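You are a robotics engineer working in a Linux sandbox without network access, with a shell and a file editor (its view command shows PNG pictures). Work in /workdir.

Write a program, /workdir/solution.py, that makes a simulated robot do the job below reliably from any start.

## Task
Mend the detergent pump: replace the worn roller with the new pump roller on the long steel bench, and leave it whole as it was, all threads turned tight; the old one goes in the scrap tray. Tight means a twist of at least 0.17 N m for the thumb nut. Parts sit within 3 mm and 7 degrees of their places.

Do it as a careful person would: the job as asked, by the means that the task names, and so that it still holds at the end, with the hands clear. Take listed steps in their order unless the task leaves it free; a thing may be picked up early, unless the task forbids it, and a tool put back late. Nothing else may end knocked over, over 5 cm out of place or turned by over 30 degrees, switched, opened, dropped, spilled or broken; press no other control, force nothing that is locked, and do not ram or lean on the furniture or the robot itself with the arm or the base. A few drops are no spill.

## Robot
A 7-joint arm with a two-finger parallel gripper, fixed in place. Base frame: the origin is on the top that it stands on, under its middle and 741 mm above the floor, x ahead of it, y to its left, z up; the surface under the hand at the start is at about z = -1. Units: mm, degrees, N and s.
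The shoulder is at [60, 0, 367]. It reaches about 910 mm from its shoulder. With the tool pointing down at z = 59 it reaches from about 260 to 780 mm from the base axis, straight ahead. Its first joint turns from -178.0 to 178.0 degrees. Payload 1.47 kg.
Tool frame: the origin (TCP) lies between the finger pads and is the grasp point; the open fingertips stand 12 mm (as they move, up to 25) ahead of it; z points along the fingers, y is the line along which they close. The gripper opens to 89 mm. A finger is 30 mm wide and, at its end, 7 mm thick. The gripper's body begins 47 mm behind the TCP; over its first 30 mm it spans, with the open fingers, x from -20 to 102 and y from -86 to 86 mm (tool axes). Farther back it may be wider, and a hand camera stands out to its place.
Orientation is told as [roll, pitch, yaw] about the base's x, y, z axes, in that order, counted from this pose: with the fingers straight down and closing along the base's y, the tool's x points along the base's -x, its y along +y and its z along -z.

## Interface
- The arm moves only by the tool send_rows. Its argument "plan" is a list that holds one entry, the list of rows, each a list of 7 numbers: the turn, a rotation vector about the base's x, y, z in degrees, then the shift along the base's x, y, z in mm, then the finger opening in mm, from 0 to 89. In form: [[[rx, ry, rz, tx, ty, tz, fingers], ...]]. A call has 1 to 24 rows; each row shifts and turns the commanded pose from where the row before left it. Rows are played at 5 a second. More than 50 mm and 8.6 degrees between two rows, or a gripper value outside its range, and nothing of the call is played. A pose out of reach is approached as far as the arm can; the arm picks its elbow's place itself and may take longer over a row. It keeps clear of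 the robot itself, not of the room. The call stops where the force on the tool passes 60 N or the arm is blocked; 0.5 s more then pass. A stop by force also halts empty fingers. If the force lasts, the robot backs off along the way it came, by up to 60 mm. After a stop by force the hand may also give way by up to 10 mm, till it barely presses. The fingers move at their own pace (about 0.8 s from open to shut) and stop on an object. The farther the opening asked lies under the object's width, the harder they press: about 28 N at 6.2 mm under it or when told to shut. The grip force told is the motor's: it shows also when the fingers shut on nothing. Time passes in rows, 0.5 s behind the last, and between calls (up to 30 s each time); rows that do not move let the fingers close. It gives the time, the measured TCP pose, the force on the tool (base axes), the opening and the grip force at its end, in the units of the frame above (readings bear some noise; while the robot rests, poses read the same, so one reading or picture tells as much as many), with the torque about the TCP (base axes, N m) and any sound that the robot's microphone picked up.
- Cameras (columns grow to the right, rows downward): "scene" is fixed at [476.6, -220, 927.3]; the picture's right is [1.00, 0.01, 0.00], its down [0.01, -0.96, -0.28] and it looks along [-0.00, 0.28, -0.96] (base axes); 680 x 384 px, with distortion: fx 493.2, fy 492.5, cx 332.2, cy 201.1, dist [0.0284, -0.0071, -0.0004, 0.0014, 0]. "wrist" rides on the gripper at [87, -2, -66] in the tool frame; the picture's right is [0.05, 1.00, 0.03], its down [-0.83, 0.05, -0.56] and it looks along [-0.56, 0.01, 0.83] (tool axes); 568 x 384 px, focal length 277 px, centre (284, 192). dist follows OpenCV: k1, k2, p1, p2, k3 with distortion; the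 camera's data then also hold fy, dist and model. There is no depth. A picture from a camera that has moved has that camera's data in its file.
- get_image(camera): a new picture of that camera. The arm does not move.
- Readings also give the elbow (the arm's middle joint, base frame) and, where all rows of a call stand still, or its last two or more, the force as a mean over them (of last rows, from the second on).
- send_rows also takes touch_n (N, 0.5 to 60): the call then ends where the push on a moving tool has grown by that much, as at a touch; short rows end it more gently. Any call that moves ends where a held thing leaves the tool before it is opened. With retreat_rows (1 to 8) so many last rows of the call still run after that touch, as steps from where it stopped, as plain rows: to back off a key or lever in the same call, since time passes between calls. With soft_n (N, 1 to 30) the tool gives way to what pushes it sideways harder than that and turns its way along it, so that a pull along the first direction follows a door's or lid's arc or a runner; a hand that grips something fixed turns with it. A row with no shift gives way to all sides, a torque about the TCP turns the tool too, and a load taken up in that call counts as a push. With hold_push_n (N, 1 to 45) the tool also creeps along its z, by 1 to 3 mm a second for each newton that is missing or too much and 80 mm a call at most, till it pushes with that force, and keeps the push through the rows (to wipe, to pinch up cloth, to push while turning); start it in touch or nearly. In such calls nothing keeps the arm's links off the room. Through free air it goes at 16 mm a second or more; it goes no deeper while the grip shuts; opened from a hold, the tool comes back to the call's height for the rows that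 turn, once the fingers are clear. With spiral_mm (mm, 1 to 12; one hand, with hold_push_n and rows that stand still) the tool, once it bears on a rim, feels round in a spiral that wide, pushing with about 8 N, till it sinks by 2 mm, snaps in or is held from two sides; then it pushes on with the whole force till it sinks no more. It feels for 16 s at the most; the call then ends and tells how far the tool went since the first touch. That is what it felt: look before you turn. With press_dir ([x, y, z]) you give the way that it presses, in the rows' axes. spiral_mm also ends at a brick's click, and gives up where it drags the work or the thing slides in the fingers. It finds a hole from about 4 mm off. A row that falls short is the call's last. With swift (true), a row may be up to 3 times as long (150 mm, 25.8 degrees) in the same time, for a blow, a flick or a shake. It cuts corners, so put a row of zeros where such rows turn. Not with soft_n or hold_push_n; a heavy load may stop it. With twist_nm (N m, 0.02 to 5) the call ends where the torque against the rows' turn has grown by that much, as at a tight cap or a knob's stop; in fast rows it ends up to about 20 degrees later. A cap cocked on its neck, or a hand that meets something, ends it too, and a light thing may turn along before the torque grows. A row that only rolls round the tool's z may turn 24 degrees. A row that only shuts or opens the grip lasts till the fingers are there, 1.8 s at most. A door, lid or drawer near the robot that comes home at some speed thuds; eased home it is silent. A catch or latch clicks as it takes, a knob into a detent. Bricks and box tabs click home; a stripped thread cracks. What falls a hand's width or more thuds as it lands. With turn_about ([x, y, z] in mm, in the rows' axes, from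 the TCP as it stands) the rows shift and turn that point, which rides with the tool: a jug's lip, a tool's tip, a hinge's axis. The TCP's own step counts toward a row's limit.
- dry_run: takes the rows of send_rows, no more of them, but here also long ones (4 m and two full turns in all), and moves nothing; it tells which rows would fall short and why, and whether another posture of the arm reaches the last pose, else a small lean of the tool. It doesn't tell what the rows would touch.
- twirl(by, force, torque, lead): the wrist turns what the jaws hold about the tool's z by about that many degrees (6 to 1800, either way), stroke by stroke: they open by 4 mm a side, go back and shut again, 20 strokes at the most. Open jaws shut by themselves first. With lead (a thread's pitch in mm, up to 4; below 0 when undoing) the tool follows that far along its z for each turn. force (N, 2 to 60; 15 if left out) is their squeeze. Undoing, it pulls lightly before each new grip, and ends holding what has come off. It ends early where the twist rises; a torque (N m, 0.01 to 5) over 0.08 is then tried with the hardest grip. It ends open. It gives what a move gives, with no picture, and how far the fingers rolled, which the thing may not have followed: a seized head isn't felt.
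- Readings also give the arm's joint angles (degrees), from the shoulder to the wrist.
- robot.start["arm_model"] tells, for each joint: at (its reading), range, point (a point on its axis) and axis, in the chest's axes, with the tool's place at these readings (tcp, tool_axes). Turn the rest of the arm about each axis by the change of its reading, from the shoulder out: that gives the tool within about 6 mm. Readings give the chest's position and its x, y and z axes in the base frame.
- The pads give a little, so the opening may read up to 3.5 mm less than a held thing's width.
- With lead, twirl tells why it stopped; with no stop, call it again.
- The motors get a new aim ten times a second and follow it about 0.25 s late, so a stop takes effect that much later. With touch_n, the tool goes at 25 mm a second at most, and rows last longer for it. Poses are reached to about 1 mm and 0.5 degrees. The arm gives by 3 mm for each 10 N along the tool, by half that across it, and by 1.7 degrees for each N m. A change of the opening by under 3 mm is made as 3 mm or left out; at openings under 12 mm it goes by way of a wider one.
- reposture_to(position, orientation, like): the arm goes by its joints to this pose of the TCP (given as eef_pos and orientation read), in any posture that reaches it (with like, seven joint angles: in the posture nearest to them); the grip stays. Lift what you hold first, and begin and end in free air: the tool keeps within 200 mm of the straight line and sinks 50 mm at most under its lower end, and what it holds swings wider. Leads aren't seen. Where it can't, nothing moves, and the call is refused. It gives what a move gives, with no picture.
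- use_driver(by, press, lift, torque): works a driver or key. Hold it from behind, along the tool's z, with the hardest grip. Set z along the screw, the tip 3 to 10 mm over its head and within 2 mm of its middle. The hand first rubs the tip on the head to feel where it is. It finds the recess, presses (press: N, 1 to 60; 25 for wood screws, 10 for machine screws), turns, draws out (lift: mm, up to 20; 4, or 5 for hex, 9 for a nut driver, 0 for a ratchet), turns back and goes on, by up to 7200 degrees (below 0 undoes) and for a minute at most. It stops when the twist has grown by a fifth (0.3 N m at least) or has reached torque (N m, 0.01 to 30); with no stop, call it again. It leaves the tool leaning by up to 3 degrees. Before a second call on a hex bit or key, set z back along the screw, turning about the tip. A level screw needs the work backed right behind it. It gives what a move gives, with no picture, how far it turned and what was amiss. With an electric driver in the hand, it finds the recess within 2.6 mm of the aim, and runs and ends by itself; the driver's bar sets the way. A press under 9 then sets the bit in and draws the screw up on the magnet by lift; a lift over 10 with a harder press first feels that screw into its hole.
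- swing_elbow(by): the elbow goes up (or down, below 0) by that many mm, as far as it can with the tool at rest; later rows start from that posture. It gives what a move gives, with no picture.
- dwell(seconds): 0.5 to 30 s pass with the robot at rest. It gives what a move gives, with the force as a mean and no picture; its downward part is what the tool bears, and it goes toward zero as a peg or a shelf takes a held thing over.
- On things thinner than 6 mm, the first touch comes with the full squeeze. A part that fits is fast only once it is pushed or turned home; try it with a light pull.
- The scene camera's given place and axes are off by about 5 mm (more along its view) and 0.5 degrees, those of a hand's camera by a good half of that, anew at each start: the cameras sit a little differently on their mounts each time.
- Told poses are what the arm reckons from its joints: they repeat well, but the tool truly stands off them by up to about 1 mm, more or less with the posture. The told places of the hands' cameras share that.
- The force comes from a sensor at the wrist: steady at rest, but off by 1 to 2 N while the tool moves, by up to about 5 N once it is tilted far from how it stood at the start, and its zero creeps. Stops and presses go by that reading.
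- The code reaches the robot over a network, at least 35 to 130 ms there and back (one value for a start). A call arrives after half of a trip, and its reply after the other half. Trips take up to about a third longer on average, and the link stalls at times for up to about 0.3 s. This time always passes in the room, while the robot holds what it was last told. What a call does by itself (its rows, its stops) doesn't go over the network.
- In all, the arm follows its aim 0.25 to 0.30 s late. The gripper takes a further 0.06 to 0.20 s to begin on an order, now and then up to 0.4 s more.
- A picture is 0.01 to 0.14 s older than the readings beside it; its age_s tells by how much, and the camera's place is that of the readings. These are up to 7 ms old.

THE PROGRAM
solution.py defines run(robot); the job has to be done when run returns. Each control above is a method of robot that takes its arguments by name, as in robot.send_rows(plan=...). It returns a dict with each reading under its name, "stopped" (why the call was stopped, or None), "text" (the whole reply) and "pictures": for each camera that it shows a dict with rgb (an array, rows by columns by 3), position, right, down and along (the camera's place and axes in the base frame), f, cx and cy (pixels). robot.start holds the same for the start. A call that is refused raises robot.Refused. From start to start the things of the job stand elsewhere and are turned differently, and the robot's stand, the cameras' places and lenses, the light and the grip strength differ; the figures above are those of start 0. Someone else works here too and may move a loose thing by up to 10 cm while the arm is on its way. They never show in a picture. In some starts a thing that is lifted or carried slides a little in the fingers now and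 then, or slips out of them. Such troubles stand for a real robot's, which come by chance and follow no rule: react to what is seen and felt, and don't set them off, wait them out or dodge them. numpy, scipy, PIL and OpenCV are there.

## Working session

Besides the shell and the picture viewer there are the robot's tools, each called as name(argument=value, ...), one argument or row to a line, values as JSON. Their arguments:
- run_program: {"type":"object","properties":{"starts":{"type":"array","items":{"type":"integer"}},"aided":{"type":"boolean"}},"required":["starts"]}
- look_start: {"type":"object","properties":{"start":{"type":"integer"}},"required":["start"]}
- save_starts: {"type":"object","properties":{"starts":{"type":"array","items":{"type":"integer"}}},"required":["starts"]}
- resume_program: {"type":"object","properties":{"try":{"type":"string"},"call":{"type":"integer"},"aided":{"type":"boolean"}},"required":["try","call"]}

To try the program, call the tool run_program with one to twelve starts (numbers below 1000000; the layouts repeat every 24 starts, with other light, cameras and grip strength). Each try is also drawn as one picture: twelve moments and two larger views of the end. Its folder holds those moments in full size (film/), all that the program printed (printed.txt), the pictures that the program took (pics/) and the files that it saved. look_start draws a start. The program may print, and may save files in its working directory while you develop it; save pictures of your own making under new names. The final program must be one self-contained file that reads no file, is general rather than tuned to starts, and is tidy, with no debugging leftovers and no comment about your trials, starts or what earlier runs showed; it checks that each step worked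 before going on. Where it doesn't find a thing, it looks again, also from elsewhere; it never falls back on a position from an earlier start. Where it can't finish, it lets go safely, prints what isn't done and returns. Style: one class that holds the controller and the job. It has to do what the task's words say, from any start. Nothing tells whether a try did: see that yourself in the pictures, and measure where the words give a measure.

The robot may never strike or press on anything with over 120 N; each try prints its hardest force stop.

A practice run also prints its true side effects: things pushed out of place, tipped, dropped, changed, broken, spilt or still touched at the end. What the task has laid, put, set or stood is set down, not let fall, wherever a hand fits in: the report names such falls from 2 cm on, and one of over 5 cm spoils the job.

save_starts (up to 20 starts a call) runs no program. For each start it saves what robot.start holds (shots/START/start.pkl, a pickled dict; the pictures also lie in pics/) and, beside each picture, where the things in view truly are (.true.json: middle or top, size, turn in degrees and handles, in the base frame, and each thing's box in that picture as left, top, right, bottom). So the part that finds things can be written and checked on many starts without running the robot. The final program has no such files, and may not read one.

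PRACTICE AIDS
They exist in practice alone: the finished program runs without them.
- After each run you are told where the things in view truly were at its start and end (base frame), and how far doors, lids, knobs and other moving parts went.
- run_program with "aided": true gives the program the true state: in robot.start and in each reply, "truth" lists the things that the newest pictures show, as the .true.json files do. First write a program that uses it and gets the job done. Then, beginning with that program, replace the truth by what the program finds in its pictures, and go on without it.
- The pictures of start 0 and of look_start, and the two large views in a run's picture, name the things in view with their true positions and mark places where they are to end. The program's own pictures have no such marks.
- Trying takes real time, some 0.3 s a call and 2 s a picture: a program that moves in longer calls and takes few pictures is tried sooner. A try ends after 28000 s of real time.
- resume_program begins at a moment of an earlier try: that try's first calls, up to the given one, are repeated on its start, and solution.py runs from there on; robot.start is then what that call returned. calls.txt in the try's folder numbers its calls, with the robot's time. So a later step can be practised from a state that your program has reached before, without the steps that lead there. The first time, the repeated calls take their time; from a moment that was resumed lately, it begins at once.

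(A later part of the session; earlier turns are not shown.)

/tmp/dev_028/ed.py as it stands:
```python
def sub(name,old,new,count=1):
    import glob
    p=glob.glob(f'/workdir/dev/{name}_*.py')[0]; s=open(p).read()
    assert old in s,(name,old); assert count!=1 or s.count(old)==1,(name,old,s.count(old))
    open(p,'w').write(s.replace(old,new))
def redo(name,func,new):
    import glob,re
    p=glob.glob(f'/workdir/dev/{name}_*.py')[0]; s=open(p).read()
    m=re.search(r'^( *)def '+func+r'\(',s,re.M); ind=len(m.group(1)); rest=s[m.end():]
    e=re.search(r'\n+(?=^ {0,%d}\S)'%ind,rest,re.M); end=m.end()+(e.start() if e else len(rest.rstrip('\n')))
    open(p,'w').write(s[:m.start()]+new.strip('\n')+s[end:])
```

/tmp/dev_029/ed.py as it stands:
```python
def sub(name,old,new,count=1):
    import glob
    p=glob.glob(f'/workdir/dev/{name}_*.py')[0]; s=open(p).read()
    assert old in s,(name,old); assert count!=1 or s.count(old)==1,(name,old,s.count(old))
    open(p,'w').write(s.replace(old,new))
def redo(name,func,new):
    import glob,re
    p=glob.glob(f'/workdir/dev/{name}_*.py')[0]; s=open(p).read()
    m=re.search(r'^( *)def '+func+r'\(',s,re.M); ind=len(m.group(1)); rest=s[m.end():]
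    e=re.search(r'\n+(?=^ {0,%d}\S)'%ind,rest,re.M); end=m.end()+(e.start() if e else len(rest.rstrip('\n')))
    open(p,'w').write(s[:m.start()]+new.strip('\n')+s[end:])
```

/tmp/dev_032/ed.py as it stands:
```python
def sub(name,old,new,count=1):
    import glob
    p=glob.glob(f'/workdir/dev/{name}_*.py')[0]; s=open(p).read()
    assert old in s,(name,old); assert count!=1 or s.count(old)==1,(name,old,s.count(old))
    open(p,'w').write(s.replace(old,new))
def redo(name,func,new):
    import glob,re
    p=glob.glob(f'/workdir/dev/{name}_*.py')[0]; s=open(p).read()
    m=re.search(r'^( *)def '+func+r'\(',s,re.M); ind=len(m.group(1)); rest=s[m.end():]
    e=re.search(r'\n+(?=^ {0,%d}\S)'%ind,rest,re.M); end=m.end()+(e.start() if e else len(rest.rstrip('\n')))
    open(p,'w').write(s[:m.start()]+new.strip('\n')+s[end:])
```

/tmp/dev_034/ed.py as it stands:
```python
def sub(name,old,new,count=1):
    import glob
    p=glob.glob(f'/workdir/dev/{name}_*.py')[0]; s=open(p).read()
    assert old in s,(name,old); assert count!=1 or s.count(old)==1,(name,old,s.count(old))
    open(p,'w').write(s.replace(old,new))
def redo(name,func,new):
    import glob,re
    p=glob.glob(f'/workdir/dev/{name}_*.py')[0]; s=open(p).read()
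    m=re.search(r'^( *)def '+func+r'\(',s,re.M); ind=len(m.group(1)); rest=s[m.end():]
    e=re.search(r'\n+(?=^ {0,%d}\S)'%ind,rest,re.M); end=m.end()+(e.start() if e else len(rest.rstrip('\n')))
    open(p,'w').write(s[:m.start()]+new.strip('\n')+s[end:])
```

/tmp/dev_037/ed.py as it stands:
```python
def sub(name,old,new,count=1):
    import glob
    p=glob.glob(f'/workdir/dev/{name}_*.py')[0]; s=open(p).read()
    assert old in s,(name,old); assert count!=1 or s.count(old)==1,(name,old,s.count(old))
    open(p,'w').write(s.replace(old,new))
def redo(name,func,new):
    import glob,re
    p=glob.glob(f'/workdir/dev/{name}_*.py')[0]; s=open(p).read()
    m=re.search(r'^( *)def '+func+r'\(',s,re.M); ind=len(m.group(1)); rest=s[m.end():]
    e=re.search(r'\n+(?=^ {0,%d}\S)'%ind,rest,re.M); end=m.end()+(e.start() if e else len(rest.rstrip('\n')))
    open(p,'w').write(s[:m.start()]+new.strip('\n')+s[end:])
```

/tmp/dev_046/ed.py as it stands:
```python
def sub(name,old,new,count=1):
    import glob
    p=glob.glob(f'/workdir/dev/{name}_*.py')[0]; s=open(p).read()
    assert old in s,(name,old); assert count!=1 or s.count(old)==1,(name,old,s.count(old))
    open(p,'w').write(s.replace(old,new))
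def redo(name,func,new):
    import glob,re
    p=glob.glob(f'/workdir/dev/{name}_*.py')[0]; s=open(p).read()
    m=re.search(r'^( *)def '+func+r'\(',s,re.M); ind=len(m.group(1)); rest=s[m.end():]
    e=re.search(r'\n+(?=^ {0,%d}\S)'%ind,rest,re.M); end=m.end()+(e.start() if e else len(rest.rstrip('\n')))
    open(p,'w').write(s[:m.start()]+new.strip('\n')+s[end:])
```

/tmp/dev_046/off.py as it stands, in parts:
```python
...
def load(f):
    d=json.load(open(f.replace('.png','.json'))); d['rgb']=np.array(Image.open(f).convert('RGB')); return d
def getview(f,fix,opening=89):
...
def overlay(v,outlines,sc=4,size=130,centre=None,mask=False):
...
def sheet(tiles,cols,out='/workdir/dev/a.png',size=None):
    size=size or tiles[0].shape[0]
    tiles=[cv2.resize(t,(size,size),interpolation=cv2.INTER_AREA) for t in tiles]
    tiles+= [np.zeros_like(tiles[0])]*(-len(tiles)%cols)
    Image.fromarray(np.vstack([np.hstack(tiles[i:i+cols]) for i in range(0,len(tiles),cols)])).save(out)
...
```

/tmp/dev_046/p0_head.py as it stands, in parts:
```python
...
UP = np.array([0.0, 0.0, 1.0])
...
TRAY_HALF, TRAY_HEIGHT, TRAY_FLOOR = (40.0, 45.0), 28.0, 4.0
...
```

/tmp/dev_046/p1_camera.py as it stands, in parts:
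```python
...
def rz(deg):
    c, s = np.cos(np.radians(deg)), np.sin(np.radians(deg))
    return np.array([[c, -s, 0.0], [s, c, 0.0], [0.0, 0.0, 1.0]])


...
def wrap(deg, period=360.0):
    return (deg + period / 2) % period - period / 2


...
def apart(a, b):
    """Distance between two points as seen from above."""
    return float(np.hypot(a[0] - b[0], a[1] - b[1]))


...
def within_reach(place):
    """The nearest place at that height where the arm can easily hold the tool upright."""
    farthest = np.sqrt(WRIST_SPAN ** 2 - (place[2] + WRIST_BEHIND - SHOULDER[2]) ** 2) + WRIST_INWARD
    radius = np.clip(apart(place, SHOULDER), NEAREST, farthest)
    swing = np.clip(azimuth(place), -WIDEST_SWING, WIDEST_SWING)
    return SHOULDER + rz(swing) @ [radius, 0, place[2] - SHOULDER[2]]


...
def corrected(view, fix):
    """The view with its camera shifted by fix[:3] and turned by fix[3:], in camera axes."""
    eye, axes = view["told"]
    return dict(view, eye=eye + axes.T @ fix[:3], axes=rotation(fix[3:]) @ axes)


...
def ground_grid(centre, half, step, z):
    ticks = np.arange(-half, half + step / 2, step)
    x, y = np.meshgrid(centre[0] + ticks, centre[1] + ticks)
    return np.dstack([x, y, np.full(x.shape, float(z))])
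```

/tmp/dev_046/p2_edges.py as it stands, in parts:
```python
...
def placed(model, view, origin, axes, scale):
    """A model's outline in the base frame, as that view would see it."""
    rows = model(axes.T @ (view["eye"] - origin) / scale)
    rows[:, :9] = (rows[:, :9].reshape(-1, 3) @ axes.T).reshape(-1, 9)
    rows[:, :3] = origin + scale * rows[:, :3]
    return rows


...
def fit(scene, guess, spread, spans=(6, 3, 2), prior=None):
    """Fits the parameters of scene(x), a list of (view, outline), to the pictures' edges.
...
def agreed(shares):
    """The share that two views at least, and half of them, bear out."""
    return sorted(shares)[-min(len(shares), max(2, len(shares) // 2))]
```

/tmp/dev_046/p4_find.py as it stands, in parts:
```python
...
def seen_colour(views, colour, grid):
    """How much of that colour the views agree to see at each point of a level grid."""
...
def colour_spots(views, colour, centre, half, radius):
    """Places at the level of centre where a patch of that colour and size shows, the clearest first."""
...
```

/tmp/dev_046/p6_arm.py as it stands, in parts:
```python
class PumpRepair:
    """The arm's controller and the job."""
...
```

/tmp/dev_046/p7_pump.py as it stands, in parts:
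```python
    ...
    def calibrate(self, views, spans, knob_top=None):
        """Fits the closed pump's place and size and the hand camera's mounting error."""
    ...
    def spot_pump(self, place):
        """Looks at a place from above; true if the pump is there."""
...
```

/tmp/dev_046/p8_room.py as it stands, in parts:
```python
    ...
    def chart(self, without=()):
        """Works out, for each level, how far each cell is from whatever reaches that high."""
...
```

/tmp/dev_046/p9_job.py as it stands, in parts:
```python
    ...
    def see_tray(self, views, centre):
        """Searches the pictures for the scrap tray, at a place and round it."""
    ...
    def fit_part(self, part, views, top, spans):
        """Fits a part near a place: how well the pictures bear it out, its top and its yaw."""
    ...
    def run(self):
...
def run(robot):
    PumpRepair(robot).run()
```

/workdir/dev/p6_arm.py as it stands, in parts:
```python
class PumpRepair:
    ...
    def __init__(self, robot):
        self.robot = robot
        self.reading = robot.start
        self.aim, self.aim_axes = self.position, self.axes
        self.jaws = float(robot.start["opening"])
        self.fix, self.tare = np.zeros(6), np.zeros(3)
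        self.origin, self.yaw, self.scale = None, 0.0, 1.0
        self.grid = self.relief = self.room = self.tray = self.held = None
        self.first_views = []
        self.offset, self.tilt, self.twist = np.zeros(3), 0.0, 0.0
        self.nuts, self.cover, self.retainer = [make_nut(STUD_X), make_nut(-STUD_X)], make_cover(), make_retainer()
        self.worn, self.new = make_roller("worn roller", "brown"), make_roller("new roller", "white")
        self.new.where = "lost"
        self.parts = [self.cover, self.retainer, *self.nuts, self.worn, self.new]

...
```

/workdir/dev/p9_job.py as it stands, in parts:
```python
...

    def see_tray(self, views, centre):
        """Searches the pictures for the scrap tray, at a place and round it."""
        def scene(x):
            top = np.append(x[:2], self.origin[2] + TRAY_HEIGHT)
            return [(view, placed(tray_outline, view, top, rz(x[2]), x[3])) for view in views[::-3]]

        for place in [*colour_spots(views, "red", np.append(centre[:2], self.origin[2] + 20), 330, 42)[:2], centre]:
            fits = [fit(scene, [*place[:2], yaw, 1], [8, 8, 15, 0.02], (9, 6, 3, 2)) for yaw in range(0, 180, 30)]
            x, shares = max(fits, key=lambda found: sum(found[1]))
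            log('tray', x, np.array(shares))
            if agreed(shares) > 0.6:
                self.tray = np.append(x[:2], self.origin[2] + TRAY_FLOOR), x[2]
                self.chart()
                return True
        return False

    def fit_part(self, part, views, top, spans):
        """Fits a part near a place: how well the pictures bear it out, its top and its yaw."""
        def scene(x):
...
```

View /workdir/dev/a.png

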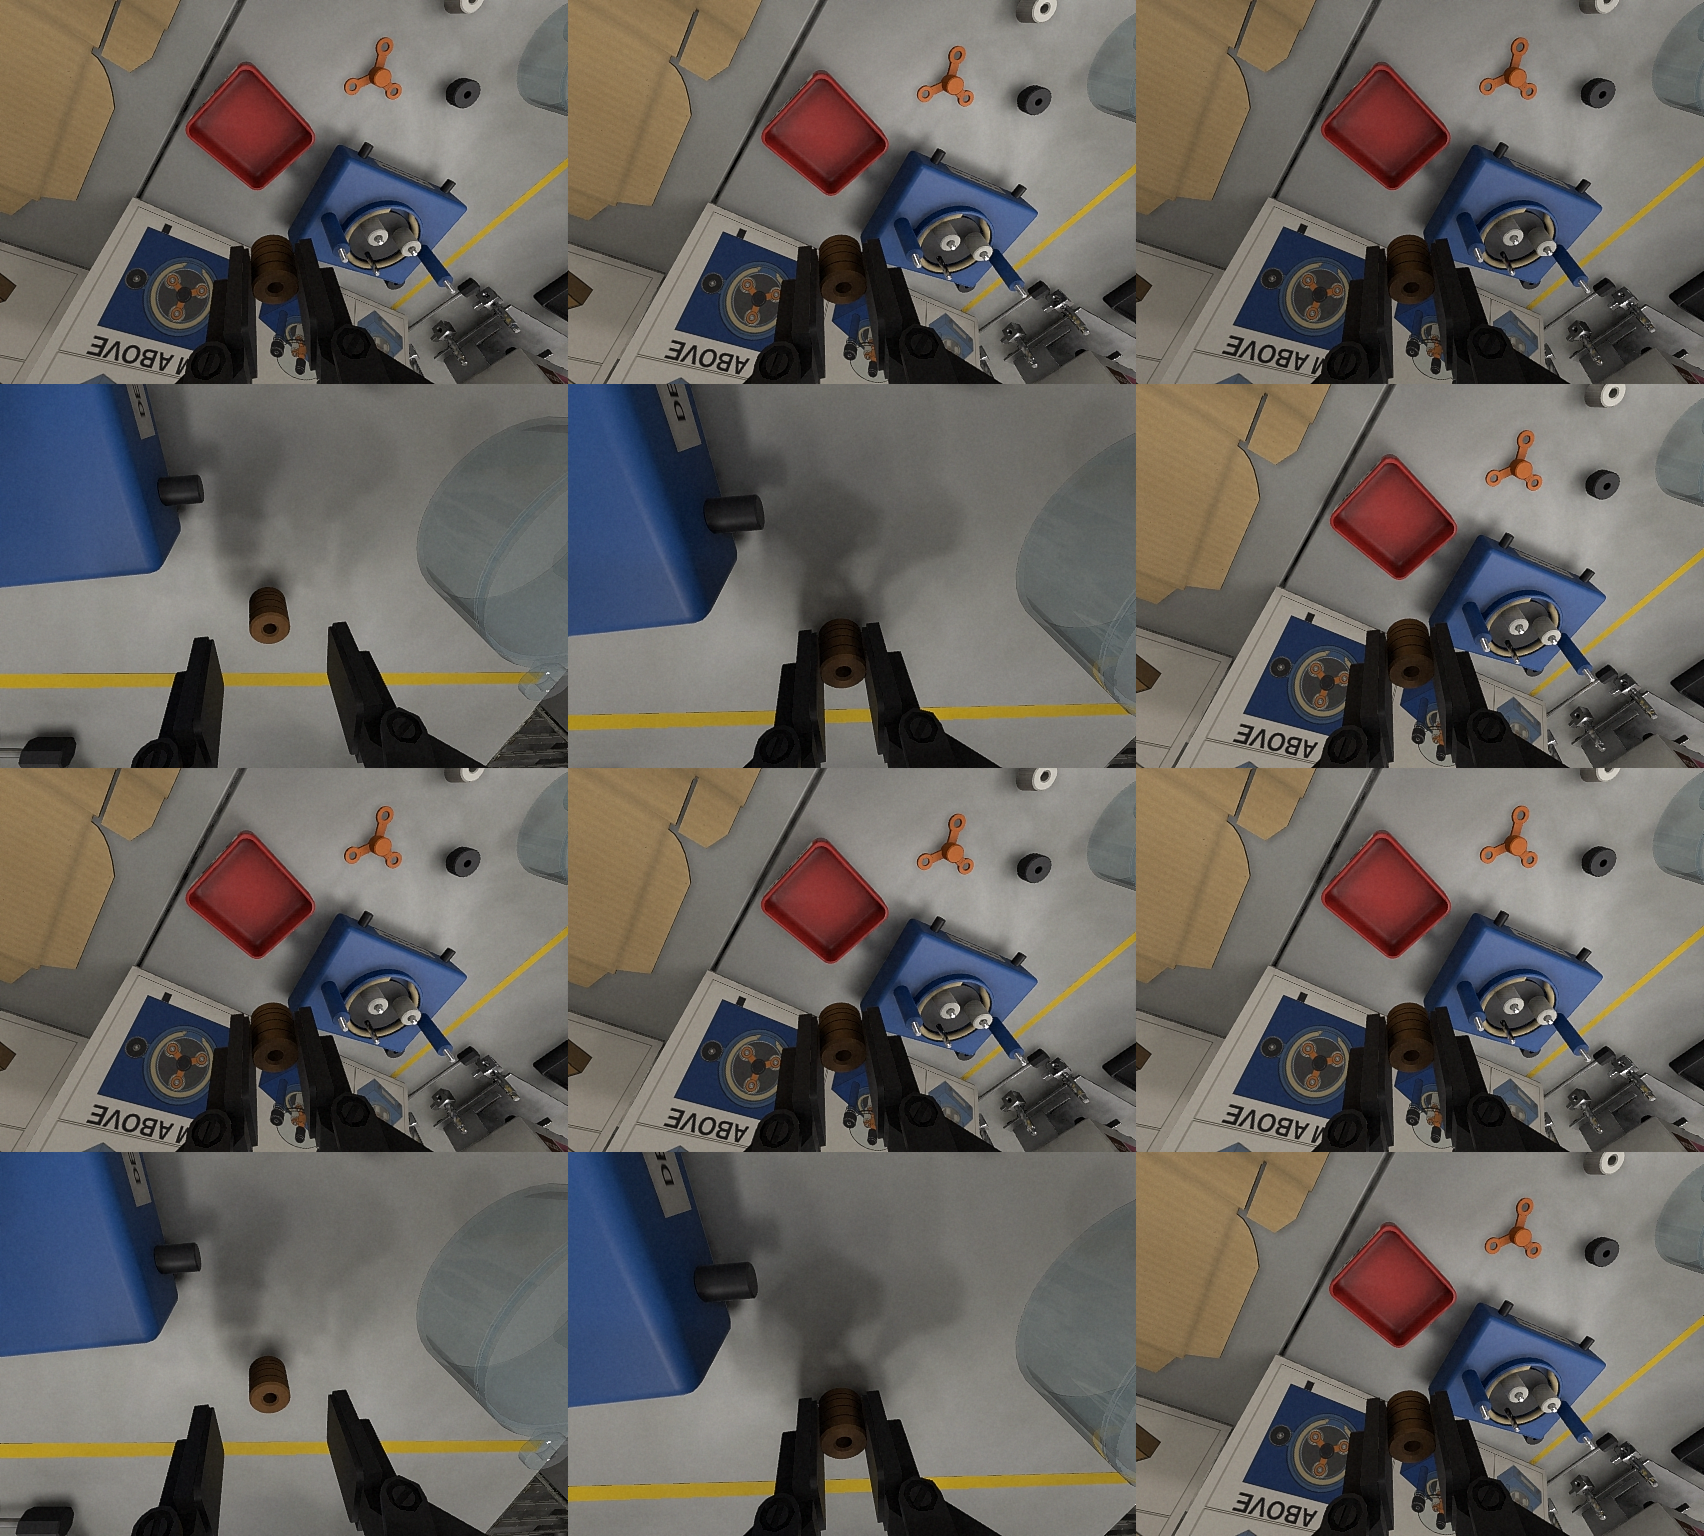

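```bash
cd /workdir && sed -n 344,364p dev/p9_job.py; sed -n '/def search/,/^    def /p' dev/p9_job.py; cat > dev/t_tray.py <<'EOF'
exec(open('/workdir/dev/off.py').read())
cv2.setNumThreads(1)
def log(*a): pass
def trace(*a): pass
def log_truth(*a): pass
exec(''.join(open(f).read() for f in sorted(glob.glob('/workdir/dev/p[6-9]_*.py'))))
class R: start=dict(eef_pos=[0,0,0],orientation=[0,0,0],opening=89)
def setup(run):
    fs=sorted(glob.glob(f'/workdir/runs/{run}/pics/*_wrist.png'),key=lambda f:int(f.split('/')[-1].split('_')[0]))
    vs=[getview(f,np.zeros(6)) for f in fs[1:19]]
    j=PumpRepair(R); j.fly=lambda *a:None; j.look=lambda:vs[0]; j.aim=vs[0]['tcp']; j.chart=lambda:None
    assert j.spot_pump(vs[0]['tcp'])
    j.calibrate(vs[1:14:2],(24,16,12,8,6,4,2)); j.calibrate(vs[14:18]+vs[1:14:4],(6,4,2))
    return j,fs,[corrected(v,j.fix) for v in vs[1:14]]
if __name__=='__main__':
    j,fs,far=setup(sys.argv[1])
    print(j.see_tray(far,j.origin),j.tray,j.origin)
    tiles=[]
    for f in fs[-4:-2]:
        v=getview(f,j.fix,20)
        def scene(x): return [(v,placed(tray_outline,v,np.append(x[:2],j.origin[2]+TRAY_HEIGHT),rz(x[2]),x[3]))]
        place=colour_spots([v],"red",np.append(j.tray[0][:2],j.origin[2]+20),330,42)[0]; print(place)
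        fits=[fit(scene,[*place[:2],yaw,1],[8,8,15,0.02],(9,6,3,2)) for yaw in range(0,180,30)]
        for x,s in fits: print(x.round(2),s)
        for k in (2,5): tiles.append(overlay(v,[scene(fits[k][0])[0][1]],3,150))
    sheet(tiles,4)
EOF
python3 dev/t_tray.py 047_start48023; python3 -c "
import json
for n in range(96000,96024):
    for c in ('scene',):
        print(n,[ (x['size'],x['yaw']) for x in json.load(open(f'shots/{n}/pics/000_{c}.true.json'))['things'] if x['name']=='scrap tray'])
"
```

```text
    def look_at_tray(self):
        """Looks into the scrap tray, after finding it anew if it is not where it was."""
        for _ in range(4):
            if self.tray is None:
                self.search(lambda views: self.see_tray(views, self.origin), self.origin, "scrap tray")
            middle = self.tray[0]
            place, sideways = within_reach(middle + 200 * UP), (-110, -90, -70, 70, 90, 110)
            self.travel(place, self.best_pose(place, 0 * UP, azimuth(middle), leans=[0], turns=sideways)[2])
            view = self.look()
            if not self.see_tray([view], middle):
                self.tray = None
            elif apart(self.tray[0], middle) < 5:
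                return view
        raise RuntimeError("the scrap tray could not be made out")

    def in_tray(self, part):
        view = self.look_at_tray()
        log('in tray', [spot - self.tray[0] for spot in colour_spots([view], part.colour, self.tray[0] + 15 * UP, 36, part.radius)])
        return bool(colour_spots([view], part.colour, self.tray[0] + 15 * UP, 36, part.radius))

    def search(self, seen, centre, name):
        """Looks round a place from above, from ever more sides, until seen(views) holds."""
        views = []
        for turn, distance in ((0, -30), (70, 0), (-70, 0), (-130, 120), (-50, 150), (50, 150), (130, 120)):
            heading = azimuth(centre) + turn
            self.fly(centre + rz(heading) @ [distance, 0, 0], heading)
            views.append(self.look())
            if (len(views) > 1 and seen(views[-2:])) or (len(views) > 2 and seen(views[-4:])):
                return
        raise RuntimeError(f"the {name} was not found")

    def on_seat(self, part):
True (array([707.39090129,  39.86586379,  -3.63738254]), np.float64(63.86756368692471)) [552.00177463  96.95174705  -7.63738254]
[699.39090129  45.86586379  12.36261746]
[699.78  43.42 -25.85   0.91] [np.float64(0.6477959191348982)]
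[698.86  45.7   26.63   1.  ] [np.float64(0.07672993284414768)]
[695.93  44.99  63.8    1.01] [np.float64(0.552763354545769)]
[703.38  46.66  82.86   1.  ] [np.float64(0.13610159867887814)]
[700.44  38.46 153.73   0.98] [np.float64(0.5493482991767827)]
[699.75  43.42 153.91   0.91] [np.float64(0.6658273050919169)]
[699.39090129  45.86586379  12.36261746]
[700.15  39.   -26.1    0.98] [np.float64(0.5606436395047084)]
[698.49  45.41  26.67   1.  ] [np.float64(0.08581212927264203)]
[694.93  45.71  63.75   1.01] [np.float64(0.5457507127895229)]
[698.25  46.17  87.59   0.99] [np.float64(0.1209911689807394)]
[696.85  46.62 129.84   1.  ] [np.float64(0.11502261594415765)]
[699.42  43.72 153.68   0.91] [np.float64(0.7398897728964908)]
96000 [([74.0, 84.0], -10.0), ([80.0, 90.0, 28.0], -10.0)]
96001 [([74.0, 84.0], 23.0)]
96002 [([74.0, 84.0], -90.0)]
96003 [([74.0, 84.0], -171.0)]
96004 [([74.0, 84.0], -127.0)]
96005 [([74.0, 84.0], -96.0)]
96006 [([74.0, 84.0], -79.0), ([80.0, 90.0, 28.0], -79.0)]
96007 [([74.0, 84.0], 54.0)]
96008 [([74.0, 84.0], 128.0), ([80.0, 90.0, 28.0], 128.0)]
96009 [([74.0, 84.0], 69.0)]
96010 [([74.0, 84.0], 71.0)]
96011 [([74.0, 84.0], 45.0), ([80.0, 90.0, 28.0], 45.0)]
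96012 [([74.0, 84.0], 15.0), ([80.0, 90.0, 28.0], 15.0)]
96013 [([74.0, 84.0], 40.0)]
96014 [([74.0, 84.0], 37.0)]
96015 [([74.0, 84.0], -121.0)]
96016 [([74.0, 84.0], 90.0), ([80.0, 90.0, 28.0], 90.0)]
96017 [([74.0, 84.0], 35.0)]
96018 [([74.0, 84.0], 179.0)]
96019 [([74.0, 84.0], -67.0)]
96020 [([74.0, 84.0], 28.0), ([80.0, 90.0, 28.0], 28.0)]
96021 [([74.0, 84.0], -104.0)]
96022 [([74.0, 84.0], -91.0)]
96023 [([74.0, 84.0], 64.0), ([80.0, 90.0, 28.0], 64.0)]
```

View /workdir/dev/a.png

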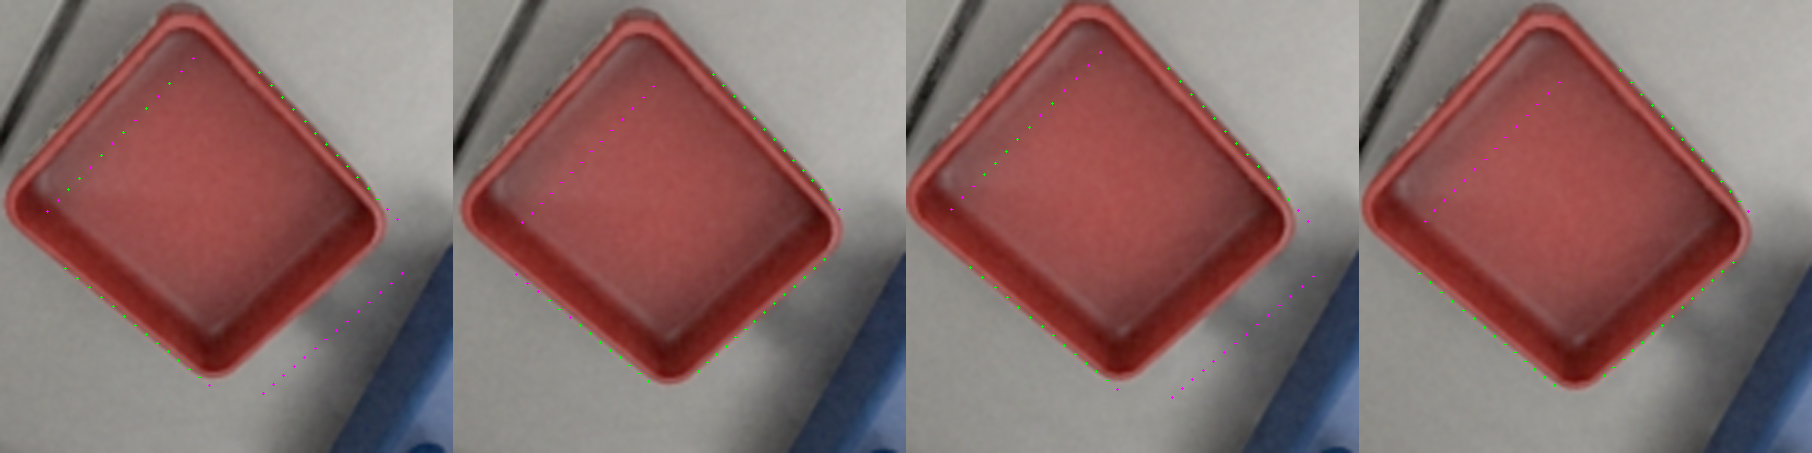

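```bash
cd /workdir && cat > dev/t_tray2.py <<'EOF'
exec(open('/workdir/dev/t_tray.py').read().split("if __name__")[0])
import pickle,os
def truth(run):
    n=int(run.split('start')[1])%24
    x=[x for x in json.load(open(f'shots/{96000+n}/pics/000_scene.true.json'))['things'] if x['name']=='scrap tray'][0]
    return np.array(x['top']),x['yaw']
def prep(run):
    try: j,fs,far=setup(run)
    except Exception as e: return None
    t,yaw=truth(run); place=within_reach(t+200*UP); near=[]
    for f in fs[19:]:
        d=json.load(open(f.replace('.png','.json')))
        if abs(d['position'][2]-place[2]-66)<5 and abs(apart(d['position'],place)-87)<12: near.append(f)
    return dict(run=run,fix=j.fix,origin=j.origin,yaw=j.yaw,scale=j.scale,far=fs[2:15],near=near[:2],tray=t,tyaw=yaw)
if __name__=='__main__':
    from multiprocessing import Pool
    runs={}
    for r in sorted(os.listdir('runs')):
        if int(r[:3]) in (26,27,28,30,31,35,37,45,46,47): runs[r.split('_')[1]]=r
    with Pool(2) as p: out=[o for o in p.map(prep,list(runs.values()),1) if o]
    pickle.dump(out,open('dev/trays.pkl','wb')); print(len(runs),len(out),sum(len(o['near']) for o in out))
EOF
OMP_NUM_THREADS=1 OPENBLAS_NUM_THREADS=1 timeout 570 python3 dev/t_tray2.py
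```

```text
91 91 132
```

```bash
cd /workdir && sed -n 20,200p dev/p9_job.py
```

```text
    def fit_part(self, part, views, top, spans):
        """Fits a part near a place: how well the pictures bear it out, its top and its yaw."""
        def scene(x):
            return [(view, placed(part.outline, view, x[:3], rz(x[3]), self.scale)) for view in views]

        spread = [5, 5, 1e-3, max(part.period / 40, 1e-3)]
        turns = part.period * np.arange(-0.5, 0.5, 1 / 24) if part.period else [0]
        x, shares = max((fit(scene, [*top, part.yaw + turn], spread, spans) for turn in turns),
                        key=lambda found: sum(found[1]))
        return agreed(shares), x[:3], x[3]

    def occupied(self, part, place):
        """Whether some other part is known to be there."""
        tops = [other.top if other.where == "bench" else self.on_pump(other.seat) for other in self.parts
                if other is not part and (other.where == "bench" or other.where == "pump" and other.seat is not None)]
        pins = [pin_place(angle, ROLLER_TOP) for angle in PIN_ANGLES]
        tops += [self.on_pump(pin) for pin in pins if part.seat is None or apart(pin, part.seat) > 1]
        return any(np.linalg.norm(top - place) < 12 for top in tops)

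    def match_part(self, part, views, foot):
        """The pose of the part that best explains what is seen over a place: share, top, yaw and that pose.

        What looks like a toppled part but showed there before the work began is something else.
        """
        found = [(*self.fit_part(pose, views, foot + pose.height * self.scale * UP, (5, 3, 2)), pose)
                 for pose in (part, *part.falls)]
        share, top, _, pose = best = max(found, key=lambda trial: trial[0])
        if pose is not part and share > SEEN and self.first_views:
            if self.fit_part(pose, self.first_views, top, (3, 2))[0] > 0.35:
                return found[0]
        log('see', part.name, foot, [round(float(f[0]), 2) for f in found])
        return best

    def see_part(self, part, views, centre, half):
        """Searches the pictures for a part that stands or lies on the bench or on the pump."""
        best = (0.0,)
        for level in (0.0, BASE_HIGH[2], KNOB_TOP - KNOB_HEIGHT)[:3 if part.falls else 1]:
            middle = np.append(centre[:2], self.origin[2] + (level + part.height) * self.scale)
            for spot in colour_spots(views, part.colour, middle, half, part.radius)[:12]:
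                floor = self.floor_under(spot)
                if best[0] < 0.8 and abs(floor - level) < 10 and not self.occupied(part, spot):
                    trial = self.match_part(part, views, np.append(spot[:2], self.origin[2] + floor))
                    best = max(best, trial, key=lambda found: found[0])
        if best[0] < SEEN:
            return False
        self.note_seen(part, *best[1:])
        log('seen', part.name, part.where, part.top, part.yaw)
        self.relief[self.cells_near(part.top, part.radius + 12) & (self.relief < 60)] = BARE
        self.chart()
        return True

    @staticmethod
    def note_seen(part, top, yaw, pose):
        part.where, part.top, part.yaw, part.fall = "bench" if pose is part else "toppled", top, yaw, pose

    def search(self, seen, centre, name):
        """Looks round a place from above, from ever more sides, until seen(views) holds."""
        views = []
        for turn, distance in ((0, -30), (70, 0), (-70, 0), (-130, 120), (-50, 150), (50, 150), (130, 120)):
            heading = azimuth(centre) + turn
            self.fly(centre + rz(heading) @ [distance, 0, 0], heading)
            views.append(self.look())
            if (len(views) > 1 and seen(views[-2:])) or (len(views) > 2 and seen(views[-4:])):
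                return
        raise RuntimeError(f"the {name} was not found")

    def on_seat(self, part):
        """Looks whether a part is on its seat."""
        view = self.over_seat(part)
        home = self.on_pump(part.seat + part.proud * UP)
        share, top, yaw = self.fit_part(part, [view], home, (5, 3, 2))
        log('in place', part.name, share, top - home, yaw - self.yaw)
        askew = wrap(yaw - self.yaw, part.period) if part.period else 0.0
        return share > 0.5 and apart(top, home) < 2.5 and abs(askew) <= 5

    def locate(self, part):
        """Finds a part that is lost, on its seat if it was last near it, and stands it up if it has toppled."""
        for _ in range(6):
            if part.where == "toppled":
                self.turn_up(part)
            if part.where != "lost":
                return
            centre, part.top = self.origin if part.top is None else part.top, None
            if apart(centre, self.on_pump(part.seat)) < 12 and self.on_seat(part):
                part.where = "pump"
            else:
                self.search(lambda views: self.see_part(part, views, centre, 280), centre, part.name)
        raise RuntimeError(f"the {part.name} could not be stood up")

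    def find_worn_seat(self):
        """Tells the worn roller from the white ones by its colour."""
        for heading in (0, -50, 50):
            self.travel(self.on_pump(rz(heading) @ [-35, 0, NUT_TOP + 35]), self.yaw + heading)
            view = self.look()
            if not self.follow_pump(view):
                self.find_pump()
                continue
            seats = [pin_place(angle, ROLLER_TOP) for angle in PIN_ANGLES]
            rings = [rim(self.on_pump(seat), 6.8, LIGHT, 0)[:, :3] for seat in seats]
            blues = np.array([np.median(sample(view["rgb"], project(view, ring))[:, 2]) for ring in rings])
            if blues.min() < 0.6 * np.median(blues):
                self.worn.seat = self.new.seat = seats[blues.argmin()]
                return
        raise RuntimeError("no roller looks worn")

    # ------------------------------------------------------------ taking a part

    def grip_point(self, part):
        """Where a gripped part's top lies in the tool frame."""
        return np.array([part.aside, 0.0, fingertip(2 * part.radius) - part.depth * self.scale])

    def gape(self, part):
        return 2 * part.radius * self.scale + 11

    def holds(self, part, leeway=4.0):
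        return abs(self.reading["opening"] - 2 * part.radius * self.scale) < leeway

    def held_top(self):
        return self.position + self.axes @ self.offset

    def grip(self, part, leeway=4.0):
        self.play(self.rest(1, 0.0))
        if not self.holds(part, leeway):
            part.where = "lost"
            self.play(self.rest(1, self.gape(part)))
            raise RuntimeError(f"the fingers did not close on the {part.name}")

    def over_seat(self, part, heading=None):
        """Hovers over a part's seat, clear of the studs, and looks where the pump is."""
        hang = part.height * self.scale + self.offset[2] + 18 if self.held else 37
        for _ in range(2):
            above = self.on_pump([*part.seat[:2], max(STUD_TOP, part.seat[2] + part.proud)]) + hang * UP
            self.travel(above, self.yaw if heading is None else heading, self.tilt if self.held else 0.0)
            view = self.look()
            if self.follow_pump(view):
                return view
            self.find_pump()
            self.chart()
        raise RuntimeError("the pump could not be made out")

    def plan_grasp(self, part):
        """The heading and lean at which to take a part off the bench; the cover is moved if it is in the way."""
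        def pose(aside, *without):
            part.aside = aside
            self.chart([part, *without])
            return self.best_pose(part.top, self.grip_point(part), part.yaw if part.period else self.yaw,
                                  shunned=part.tried, opening=self.gape(part))

        room = pose(0)[0]
        if room < 0 and self.cover.where == "bench" and pose(0, self.cover)[0] > room + 3:
            self.take(self.cover)
            self.park(self.cover)
        room, _, *grasp = pose(0)
        if room < (2 if part.tried else -6):
            room, _, *grasp = pose(max(ASIDES, key=lambda aside: min(pose(aside)[0], 3) - 0.3 * abs(aside)))
        if room < -15:
            raise RuntimeError(f"the hand cannot get to the {part.name}")
        return grasp

    def over_part(self, part):
        """Hovers over a part on the bench, turned so that the hand has room; true if it stands there."""
        heading, lean = self.plan_grasp(part)
        part.tried.append(heading)
        self.jaws = self.gape(part) + 16
        hovers = part.top - tool_axes(heading, lean) @ self.grip_point(part) + np.outer(np.arange(26, 110, 8), UP)
        self.travel(hovers[np.minimum(self.clearance(hovers, heading, lean), 4).argmax()], heading, lean)
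        view, poses = self.look(), [part] + [fall for fall in part.falls if fall.tip == 180]
        share, *seen = max(((*self.fit_part(pose, [view], part.top, (9, 5, 3, 2)), pose) for pose in poses),
                           key=lambda found: found[0])
        log('over', part.name, share, seen[0] - part.top, seen[1] - part.yaw)
        part.where = "lost"
        if share > 0.5:
            self.note_seen(part, *seen)
        return part.where == "bench"

    def close_in(self, part):
        """Brings the open fingers round a part."""
        for _ in range(3):
            self.locate(part)
            if part.where == "pump":
                self.jaws = self.gape(part) + 16
```

```bash
cd /workdir && cat > dev/t_tray3.py <<'EOF'
exec(open('/workdir/dev/t_tray.py').read().split("if __name__")[0])
import pickle,os
def see(o,views,centre,spans,ss,first):
    z=o['origin'][2]
    def scene(x): return [(v,placed(tray_outline,v,np.append(x[:2],z+TRAY_HEIGHT),rz(x[2]),x[3])) for v in views[::-3]]
    best=(0,np.zeros(4)); spots=colour_spots(views,"red",np.append(centre[:2],z+20),330,42)[:2]
    for place in [*spots,centre]:
        x,s=max((fit(scene,[*place[:2],yaw,1],[8,8,15,ss],spans) for yaw in range(0,180,30)),key=lambda f:sum(f[1]))
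        best=max(best,(agreed(s),x),key=lambda b:b[0])
        if best[0]>first: break
    s,x=best
    return s,apart(x,o['tray']),abs(wrap(x[2]-o['tyaw'],180)),x[3],apart(spots[0],o['tray']) if spots else 999
V=[((9,6,3,2),.02,.6),((20,14,9,6,3,2),.02,.8),((20,14,9,6,3,2),.003,.8)]
def one(o):
    out=[]
    sets=[('far',[getview(f,o['fix']) for f in o['far']],o['origin'])]+[('near',[getview(f,o['fix'],22)],o['tray']+[70,70,0]) for f in o['near']]
    for k,vs,c in sets: out.append((o['run'],k,[see(o,vs,c,*v) for v in V]))
    return out
if __name__=='__main__':
    from multiprocessing import Pool
    with Pool(2) as p: res=sum(p.map(one,pickle.load(open('dev/trays.pkl','rb')),1),[])
    for k in ('far','near'):
        for i,v in enumerate(V):
            r=[(x[0],*x[2][i]) for x in res if x[1]==k]; a=np.array([x[1:] for x in r])
            print(k,v,'share',np.percentile(a[:,0],[0,2,10,50]).round(2),'err',np.percentile(a[:,1],[50,90,100]).round(1),'spot',np.percentile(a[:,4],[50,90,100]).round(1))
            print('    ',[(x[0],*np.round(x[1:],2).tolist()) for x in r if x[1]<0.7 or x[2]>3 or x[3]>5])
EOF
OMP_NUM_THREADS=1 OPENBLAS_NUM_THREADS=1 timeout 570 python3 dev/t_tray3.py
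```

```text
far ((9, 6, 3, 2), 0.02, 0.6) share [0.89 0.95 1.   1.  ] err [1.  1.6 2.3] spot [ 4.2  8.7 10.6]
     []
far ((20, 14, 9, 6, 3, 2), 0.02, 0.8) share [0.89 0.95 1.   1.  ] err [1.  1.6 2.3] spot [ 4.2  8.7 10.6]
     []
far ((20, 14, 9, 6, 3, 2), 0.003, 0.8) share [0.71 0.92 1.   1.  ] err [0.9 1.5 1.9] spot [ 4.2  8.7 10.6]
     []
near ((9, 6, 3, 2), 0.02, 0.6) share [0.   0.48 0.74 1.  ] err [  0.9   8.4 629.1] spot [  8.1  14.3 999. ]
     [('026_start45', 0.0, 625.95, 76.0, 0.0, 999.0), ('026_start48', 0.0, 629.08, 10.0, 0.0, 999.0), ('028_start62', 0.51, 7.04, 89.6, 1.0, 15.03), ('028_start62', 0.52, 6.93, 89.64, 1.0, 15.03), ('028_start66', 0.8, 8.68, 89.86, 0.92, 8.06), ('028_start66', 0.82, 8.59, 90.0, 0.94, 8.06), ('031_start24017', 0.49, 6.31, 89.98, 1.0, 16.16), ('031_start24020', 0.56, 8.45, 0.44, 1.0, 10.0), ('031_start24020', 0.58, 9.03, 0.52, 1.0, 10.0), ('031_start24021', 0.53, 9.18, 1.0, 1.0, 15.03), ('031_start24021', 0.51, 9.73, 1.15, 1.0, 16.16), ('037_start48002', 0.54, 8.48, 0.32, 1.0, 14.32), ('037_start48002', 0.75, 9.96, 89.65, 0.9, 13.04), ('037_start48010', 1.0, 8.36, 89.65, 0.9, 8.06), ('047_start48022', 0.45, 18.69, 0.47, 1.01, 14.32), ('047_start48023', 0.73, 8.94, 89.92, 0.91, 10.0), ('047_start48023', 0.74, 9.06, 89.77, 0.91, 10.0), ('047_start72002', 0.52, 9.98, 0.21, 1.01, 14.32)]
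near ((20, 14, 9, 6, 3, 2), 0.02, 0.8) share [0.   0.75 0.77 1.  ] err [  0.8   1.6 629.1] spot [  8.1  14.3 999. ]
     [('026_start45', 0.0, 625.95, 76.0, 0.0, 999.0), ('026_start48', 0.0, 629.08, 10.0, 0.0, 999.0), ('028_start66', 0.81, 8.62, 89.79, 0.93, 8.06), ('028_start66', 0.82, 8.61, 89.94, 0.94, 8.06), ('037_start48010', 1.0, 8.25, 89.51, 0.9, 8.06), ('037_start48010', 1.0, 8.35, 89.59, 0.9, 8.06)]
near ((20, 14, 9, 6, 3, 2), 0.003, 0.8) share [0.   0.73 0.75 1.  ] err [  0.8   1.5 629.1] spot [  8.1  14.3 999. ]
     [('026_start45', 0.0, 625.95, 76.0, 0.0, 999.0), ('026_start48', 0.0, 629.08, 10.0, 0.0, 999.0)]
```

```bash
cd /workdir && python3 - <<'EOF'
exec(open('/workdir/dev/ed.py').read())
redo('p9','see_tray','''
    def see_tray(self, views, centre):
        """Searches the pictures for the scrap tray, at a place and round it; its size takes several views."""
        def scene(x):
            top = np.append(x[:2], self.origin[2] + TRAY_HEIGHT)
            return [(view, placed(tray_outline, view, top, rz(x[2]), x[3])) for view in views[::-3]]

        places = [*colour_spots(views, "red", np.append(centre[:2], self.origin[2] + 20), 330, 42)[:2], centre]
        spread = [8, 8, 15, 0.02 if len(views) > 3 else 0.003]
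        x, shares = max((fit(scene, [*place[:2], yaw, self.tray_scale], spread, (20, 14, 9, 6, 3, 2))
                         for place in places for yaw in range(0, 180, 30)), key=lambda found: sum(found[1]))
        log('tray', x, np.array(shares))
        if agreed(shares) <= 0.6:
            return False
        self.tray, self.tray_scale = (np.append(x[:2], self.origin[2] + TRAY_FLOOR), x[2]), x[3]
        self.chart()
        return True
''')
sub('p6','self.origin, self.yaw, self.scale = None, 0.0, 1.0','self.origin, self.yaw, self.scale, self.tray_scale = None, 0.0, 1.0, 1.0')
EOF
cat > dev/t_tray4.py <<'EOF'
exec(open('/workdir/dev/t_tray.py').read().split("if __name__")[0])
import pickle,os
LAST={}
def log(*a): LAST[a[0]]=a[1:]
def score(views,colour,centre,half,radius):
    step=radius/6; grid=ground_grid(centre,half,step,centre[2])
    d=np.linalg.norm(ground_grid((0,0),2*radius,step,0),axis=2)/radius
    i,o=d<1,(d>1.4)&(d<2)
    return float(cv2.filter2D(seen_colour(views,colour,grid),-1,i/i.sum()-o/o.sum()).max())
def one(o):
    j=PumpRepair(R); j.chart=lambda:None; j.origin,j.yaw,j.scale=o['origin'],o['yaw'],o['scale']
    far=[getview(f,o['fix']) for f in o['far']]; near=[getview(f,o['fix'],22+8*k) for k,f in enumerate(o['near'])]
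    r={}
    assert j.see_tray(far,j.origin); r['far err']=apart(j.tray[0],o['tray']); r['size']=j.tray_scale
    r['far red']=score(far,'red',o['tray']+18*UP,60,42); r['two red']=score(far[:2],'red',o['tray']+18*UP,120,42)
    for k,v in enumerate(near):
        ok=j.see_tray([v],j.tray[0]); r[f'near{k} share']=float(LAST['tray'][1][0]); r[f'near{k} err']=apart(j.tray[0],o['tray'])
        r[f'brown{k}']=score([v],'brown',j.tray[0]+15*UP,36,j.worn.radius)
    n=int(o['run'].split('start')[1])%24
    new=[np.array(x['centre']) for s in range(5) for c in('scene','wrist') for f in glob.glob(f'shots/{96000+n+24*s}/pics/000_{c}.true.json') for x in json.load(open(f))['things'] if x['name']=='pump roller' and apart(x['centre'],j.origin)>60][0]
    r['white']=score(far,'white',new+11*UP,30,j.new.radius)
    r['new share']=j.fit_part(j.new,far,np.append(new[:2],j.origin[2]+23*j.scale),(5,3,2))[0]
    return o['run'],r
if __name__=='__main__':
    from multiprocessing import Pool
    with Pool(2) as p: res=p.map(one,pickle.load(open('dev/trays.pkl','rb')),1)
    for k in sorted({k for _,r in res for k in r}):
        a=sorted((round(float(r[k]),2),n) for n,r in res if k in r); print(k,len(a),a[:4],a[len(a)//2][0],a[-3:])
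EOF
OMP_NUM_THREADS=1 OPENBLAS_NUM_THREADS=1 timeout 570 python3 dev/t_tray4.py
```

```text
brown0 68 [(0.0, '026_start45'), (0.0, '026_start48'), (0.0, '027_start44'), (0.0, '027_start50')] 0.0 [(0.35, '046_start48017'), (0.53, '046_start48020'), (0.71, '046_start48019')]
brown1 64 [(0.0, '047_start48023'), (0.01, '028_start66'), (0.28, '028_start62'), (0.39, '046_start48017')] 0.63 [(0.87, '047_start72009'), (0.88, '031_start24019'), (0.96, '037_start48007')]
far err 91 [(0.13, '028_start53'), (0.15, '027_start54'), (0.17, '031_start24017'), (0.21, '026_start40')] 0.98 [(1.84, '031_start24018'), (1.85, '045_start96007'), (2.29, '046_start48003')]
far red 91 [(0.38, '028_start62'), (0.43, '027_start44'), (0.43, '031_start24020'), (0.48, '027_start57')] 0.76 [(0.85, '047_start72000'), (0.86, '026_start42'), (0.86, '028_start66')]
near0 err 68 [(0.1, '028_start70'), (0.14, '028_start69'), (0.17, '031_start24021'), (0.21, '031_start24013')] 0.81 [(1.88, '028_start63'), (2.14, '028_start66'), (2.14, '031_start24018')]
near0 share 68 [(0.0, '026_start45'), (0.0, '026_start48'), (0.49, '037_start48005'), (0.64, '047_start72007')] 1.0 [(1.0, '047_start72009'), (1.0, '047_start72010'), (1.0, '047_start72011')]
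near1 err 64 [(0.09, '031_start24016'), (0.1, '031_start24015'), (0.16, '047_start48022'), (0.18, '027_start55')] 0.84 [(1.75, '047_start72009'), (2.09, '031_start24018'), (2.48, '028_start66')]
near1 share 64 [(0.5, '037_start48005'), (0.64, '047_start72007'), (0.75, '028_start66'), (0.75, '046_start48004')] 1.0 [(1.0, '047_start72009'), (1.0, '047_start72010'), (1.0, '047_start72011')]
new share 91 [(0.88, '027_start57'), (0.89, '026_start40'), (0.89, '026_start41'), (0.89, '028_start68')] 0.96 [(0.97, '047_start72000'), (0.97, '047_start72006'), (0.97, '047_start72007')]
size 91 [(0.99, '046_start48004'), (0.99, '047_start72005'), (1.0, '026_start4'), (1.0, '026_start45')] 1.01 [(1.01, '047_start72011'), (1.02, '031_start24020'), (1.02, '037_start48005')]
two red 91 [(0.0, '031_start24016'), (0.01, '027_start44'), (0.01, '045_start96064'), (0.11, '026_start40')] 0.9 [(0.99, '031_start24019'), (0.99, '037_start48008'), (0.99, '047_start72006')]
white 91 [(0.45, '027_start50'), (0.47, '027_start55'), (0.56, '030_start79'), (0.57, '045_start96024')] 0.77 [(0.88, '045_start96119'), (0.9, '046_start48020'), (0.96, '037_start48001')]
```

```bash
cd /workdir && sed -n 201,345p dev/p9_job.py
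```

```text
                self.jaws = self.gape(part) + 16
                self.over_seat(part)
                part.top, part.yaw = self.on_pump(part.seat + part.proud * UP), self.yaw
            elif not self.over_part(part):
                continue
            self.play(self.rest(1, self.gape(part)))
            self.approach(self.grip_point(part), part.top, (17, 5, 0))
            return
        raise RuntimeError(f"the {part.name} could not be made out")

    def note_grip(self, part):
        self.held, part.where, part.proud, part.spot, part.tried = part, "hand", 0.0, None, []
        self.offset = self.axes.T @ (part.top - self.position) * [1, 0, 1]
        self.tilt, self.twist = self.lean, part.yaw - self.heading
        self.chart()
        self.check_grip(self.look())

    def check_grip(self, view):
        """Sees how the held part sits in the fingers, where it may have slid; true if that is clear."""
        def scene(x):
            axes = self.axes @ tool_axes(0, x[3]).T @ rz(x[4])
            return [(view, placed(self.held.outline, view, self.position + self.axes @ x[:3], axes, self.scale))]

        if not self.holds(self.held):
            raise RuntimeError(f"the {self.held.name} is no longer held")
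        guess = np.array([*self.offset, self.tilt, self.twist])
        spread = np.array([2, 1, 1e-3, 1e-3, 3 if self.held.period else 1e-3])
        x, (share,) = fit(scene, guess, spread, (5, 3, 2))
        slid, (other,) = max((fit(scene, guess + [0, 0, drop, tilt, 0], spread + [2, 0, 4, 6, 0], (10, 6, 3, 2))
                              for drop in (0, 3, 6, 9, -3) for tilt in (0, -8, 8, -18, 18)), key=lambda found: found[1])
        log('grip', self.held.name, guess[:4], share, x - guess, other, slid - guess)
        shifted = share <= 0.5 or slid[2] > guess[2] + 0.8 or np.abs(slid - guess)[3:].max() > 4
        if shifted and other > share + (0.02 if abs(x[0] - guess[0]) > 1.5 else 0.15):
            x, share = slid, other
            log('SLID')
        if share > 0.5:
            self.offset, self.tilt, self.twist = x[:3], x[3], x[4]
        return share > 0.5

    def take(self, part):
        self.close_in(part)
        self.grip(part)
        lift = part.entry + 5 if part.where == "pump" else 10
        self.note_grip(part)
        if self.play(self.line(lift * UP, 2.5), touch_n=30.0):
            raise RuntimeError(f"the {part.name} did not come up")

    # ------------------------------------------------------------ standing a toppled part up

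    def plan_pinch(self, part, middle):
        """The heading and lean for a toppled part: leaning back over its top, else square to it, else askew."""
        period = part.fall.period or 30
        makeshifts = product((4, 1, -3, -8), (min(period, 90), 10), ASIDES, (*LEANS, LEAN_BACK))
        for least, step, aside, lean in (*product([1], [period], [0], part.fall.leans), *makeshifts):
            part.aside, self.jaws = aside * (abs(lean) <= 20), self.gape(part) + 5 * (step == 10)
            with suppress(RuntimeError):
                return self.best_pose(middle, pinch_point(lean, part.aside), part.yaw, leans=[lean],
                                      turns=range(0, 360, step), least=least)[2:]
        raise RuntimeError(f"the hand cannot get to the toppled {part.name}")

    def plan_release(self, part, point):
        """Where to put a pinched part: turned towards upright, or else so that the next grip can do that."""
        (spots, costs), outward = self.free_spots(part), azimuth(self.origin)
        costs = 0.3 * (costs - np.minimum(self.room_at(spots + 10 * UP), 80))
        period, hand = part.fall.period or 30, {"least": 5, "opening": self.gape(part)}
        flip = 90 * round(wrap(part.yaw - self.heading, period) / 90)
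        if not flip and self.lean < max(part.fall.leans) + 1:
            for lean, turns in product((LEAN_OUT, LEAN_OUT - 10), (range(-60, 61, 10), range(-110, 111, 5))):
                with suppress(RuntimeError):
                    return self.best_pose(spots, point, outward, costs, leans=[lean], turns=turns, **hand)
        for margin, lean, turn in product((20, 4), part.fall.leans, (0, 30, -30, 60, -60, 90, -90, 120, -120)):
            later = outward + turn
            places = spots - 10 * UP - tool_axes(later, lean) @ pinch_point(lean)
            apt = reaches(places, later, lean, -10) & (self.clearance(places, later, lean) > margin)
            if apt.any():
                with suppress(RuntimeError):
                    return self.best_pose(spots[apt], point, later - flip, costs[apt], leans=[self.lean],
                                          turns=range(0, 360, period), **hand)
        raise RuntimeError(f"there is no room to stand the {part.name} up")

    def pinch(self, part):
        """Picks a toppled part up, with the fingertips just off the floor; tells where it is in the tool frame."""
        part.where = "lost"
        self.clear_spots()
        middle = part.top + (10 - part.fall.height * self.scale) * UP
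        heading, lean = self.plan_pinch(part, middle)
        point = pinch_point(lean, part.aside)
        log('turn up', part.fall.tip, wrap(heading - azimuth(middle)), lean, 'aside', part.aside, 'skew', round(wrap(heading - part.yaw)))
        self.travel(middle + 42 * UP - tool_axes(heading, lean) @ point, heading, lean)
        self.approach(point, middle, (24, 8))
        self.lower(14)
        self.play(self.line(1.5 * UP, 2.0))
        self.grip(part, 9.0)
        self.rise(self.aim[2] + 45)
        return point

    def turn_up(self, part):
        """Turns a toppled part towards upright by leaning the hand out, or first moves it where that can be done."""
        point = self.pinch(part)
        _, top, heading, lean = self.plan_release(part, point)
        log('release', top, wrap(heading - azimuth(top)), lean)
        self.travel(top + 42 * UP - tool_axes(heading, lean) @ point, heading, lean)
        if not (self.lower(34, step=4.6) or self.lower(28)):
            raise RuntimeError(f"the {part.name} found nothing to stand on")
        part.top = top
        self.play(self.line(1.5 * UP, 2.0) + self.rest(3, self.gape(part)))
        self.go(self.aim + 45 * UP, step=12.0)
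        self.travel(self.aim, heading)

    # ------------------------------------------------------------ putting a part

    def height_over(self, top):
        """How high over that place the held part's top is."""
        if self.held_top()[2] > top[2] + 1.0 or not self.holds(self.held):
            self.check_grip(self.look())
        log('seat', self.held.name, self.held_top() - top)
        return self.held_top()[2] - top[2]

    def note_release(self, where):
        part, self.held = self.held, None
        part.where, part.top, part.yaw = where, self.held_top(), self.heading + self.twist
        part.spot, part.aside = None, 0.0
        self.play(self.rest(1, self.gape(part)))
        self.chart()

    def let_go(self, where):
        self.note_release(where)
        self.go(self.aim + 32 * UP, step=12.0)

    def set_down(self, top, heading, lean):
        """Lowers the held part until it bears on something; tells how high over that place its top is then."""
        self.travel(top + 42 * UP - tool_axes(heading, lean) @ self.offset, heading, lean)
        if not (self.lower(32, step=4.6) or self.lower(22)):
            raise RuntimeError(f"the {self.held.name} found nothing to stand on")
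        return self.height_over(top)

    def park(self, part):
        self.reserve(part)
        top, yaw = part.spot
        if self.set_down(top, yaw - self.twist, self.tilt) > 3.5 and self.check_grip(self.look()):
            if abs(self.tilt - self.lean) < 3:
                self.relief[self.cells_near(top, 20)] = 30
            raise RuntimeError(f"the {part.name} did not come to stand")
        self.let_go("bench")
```

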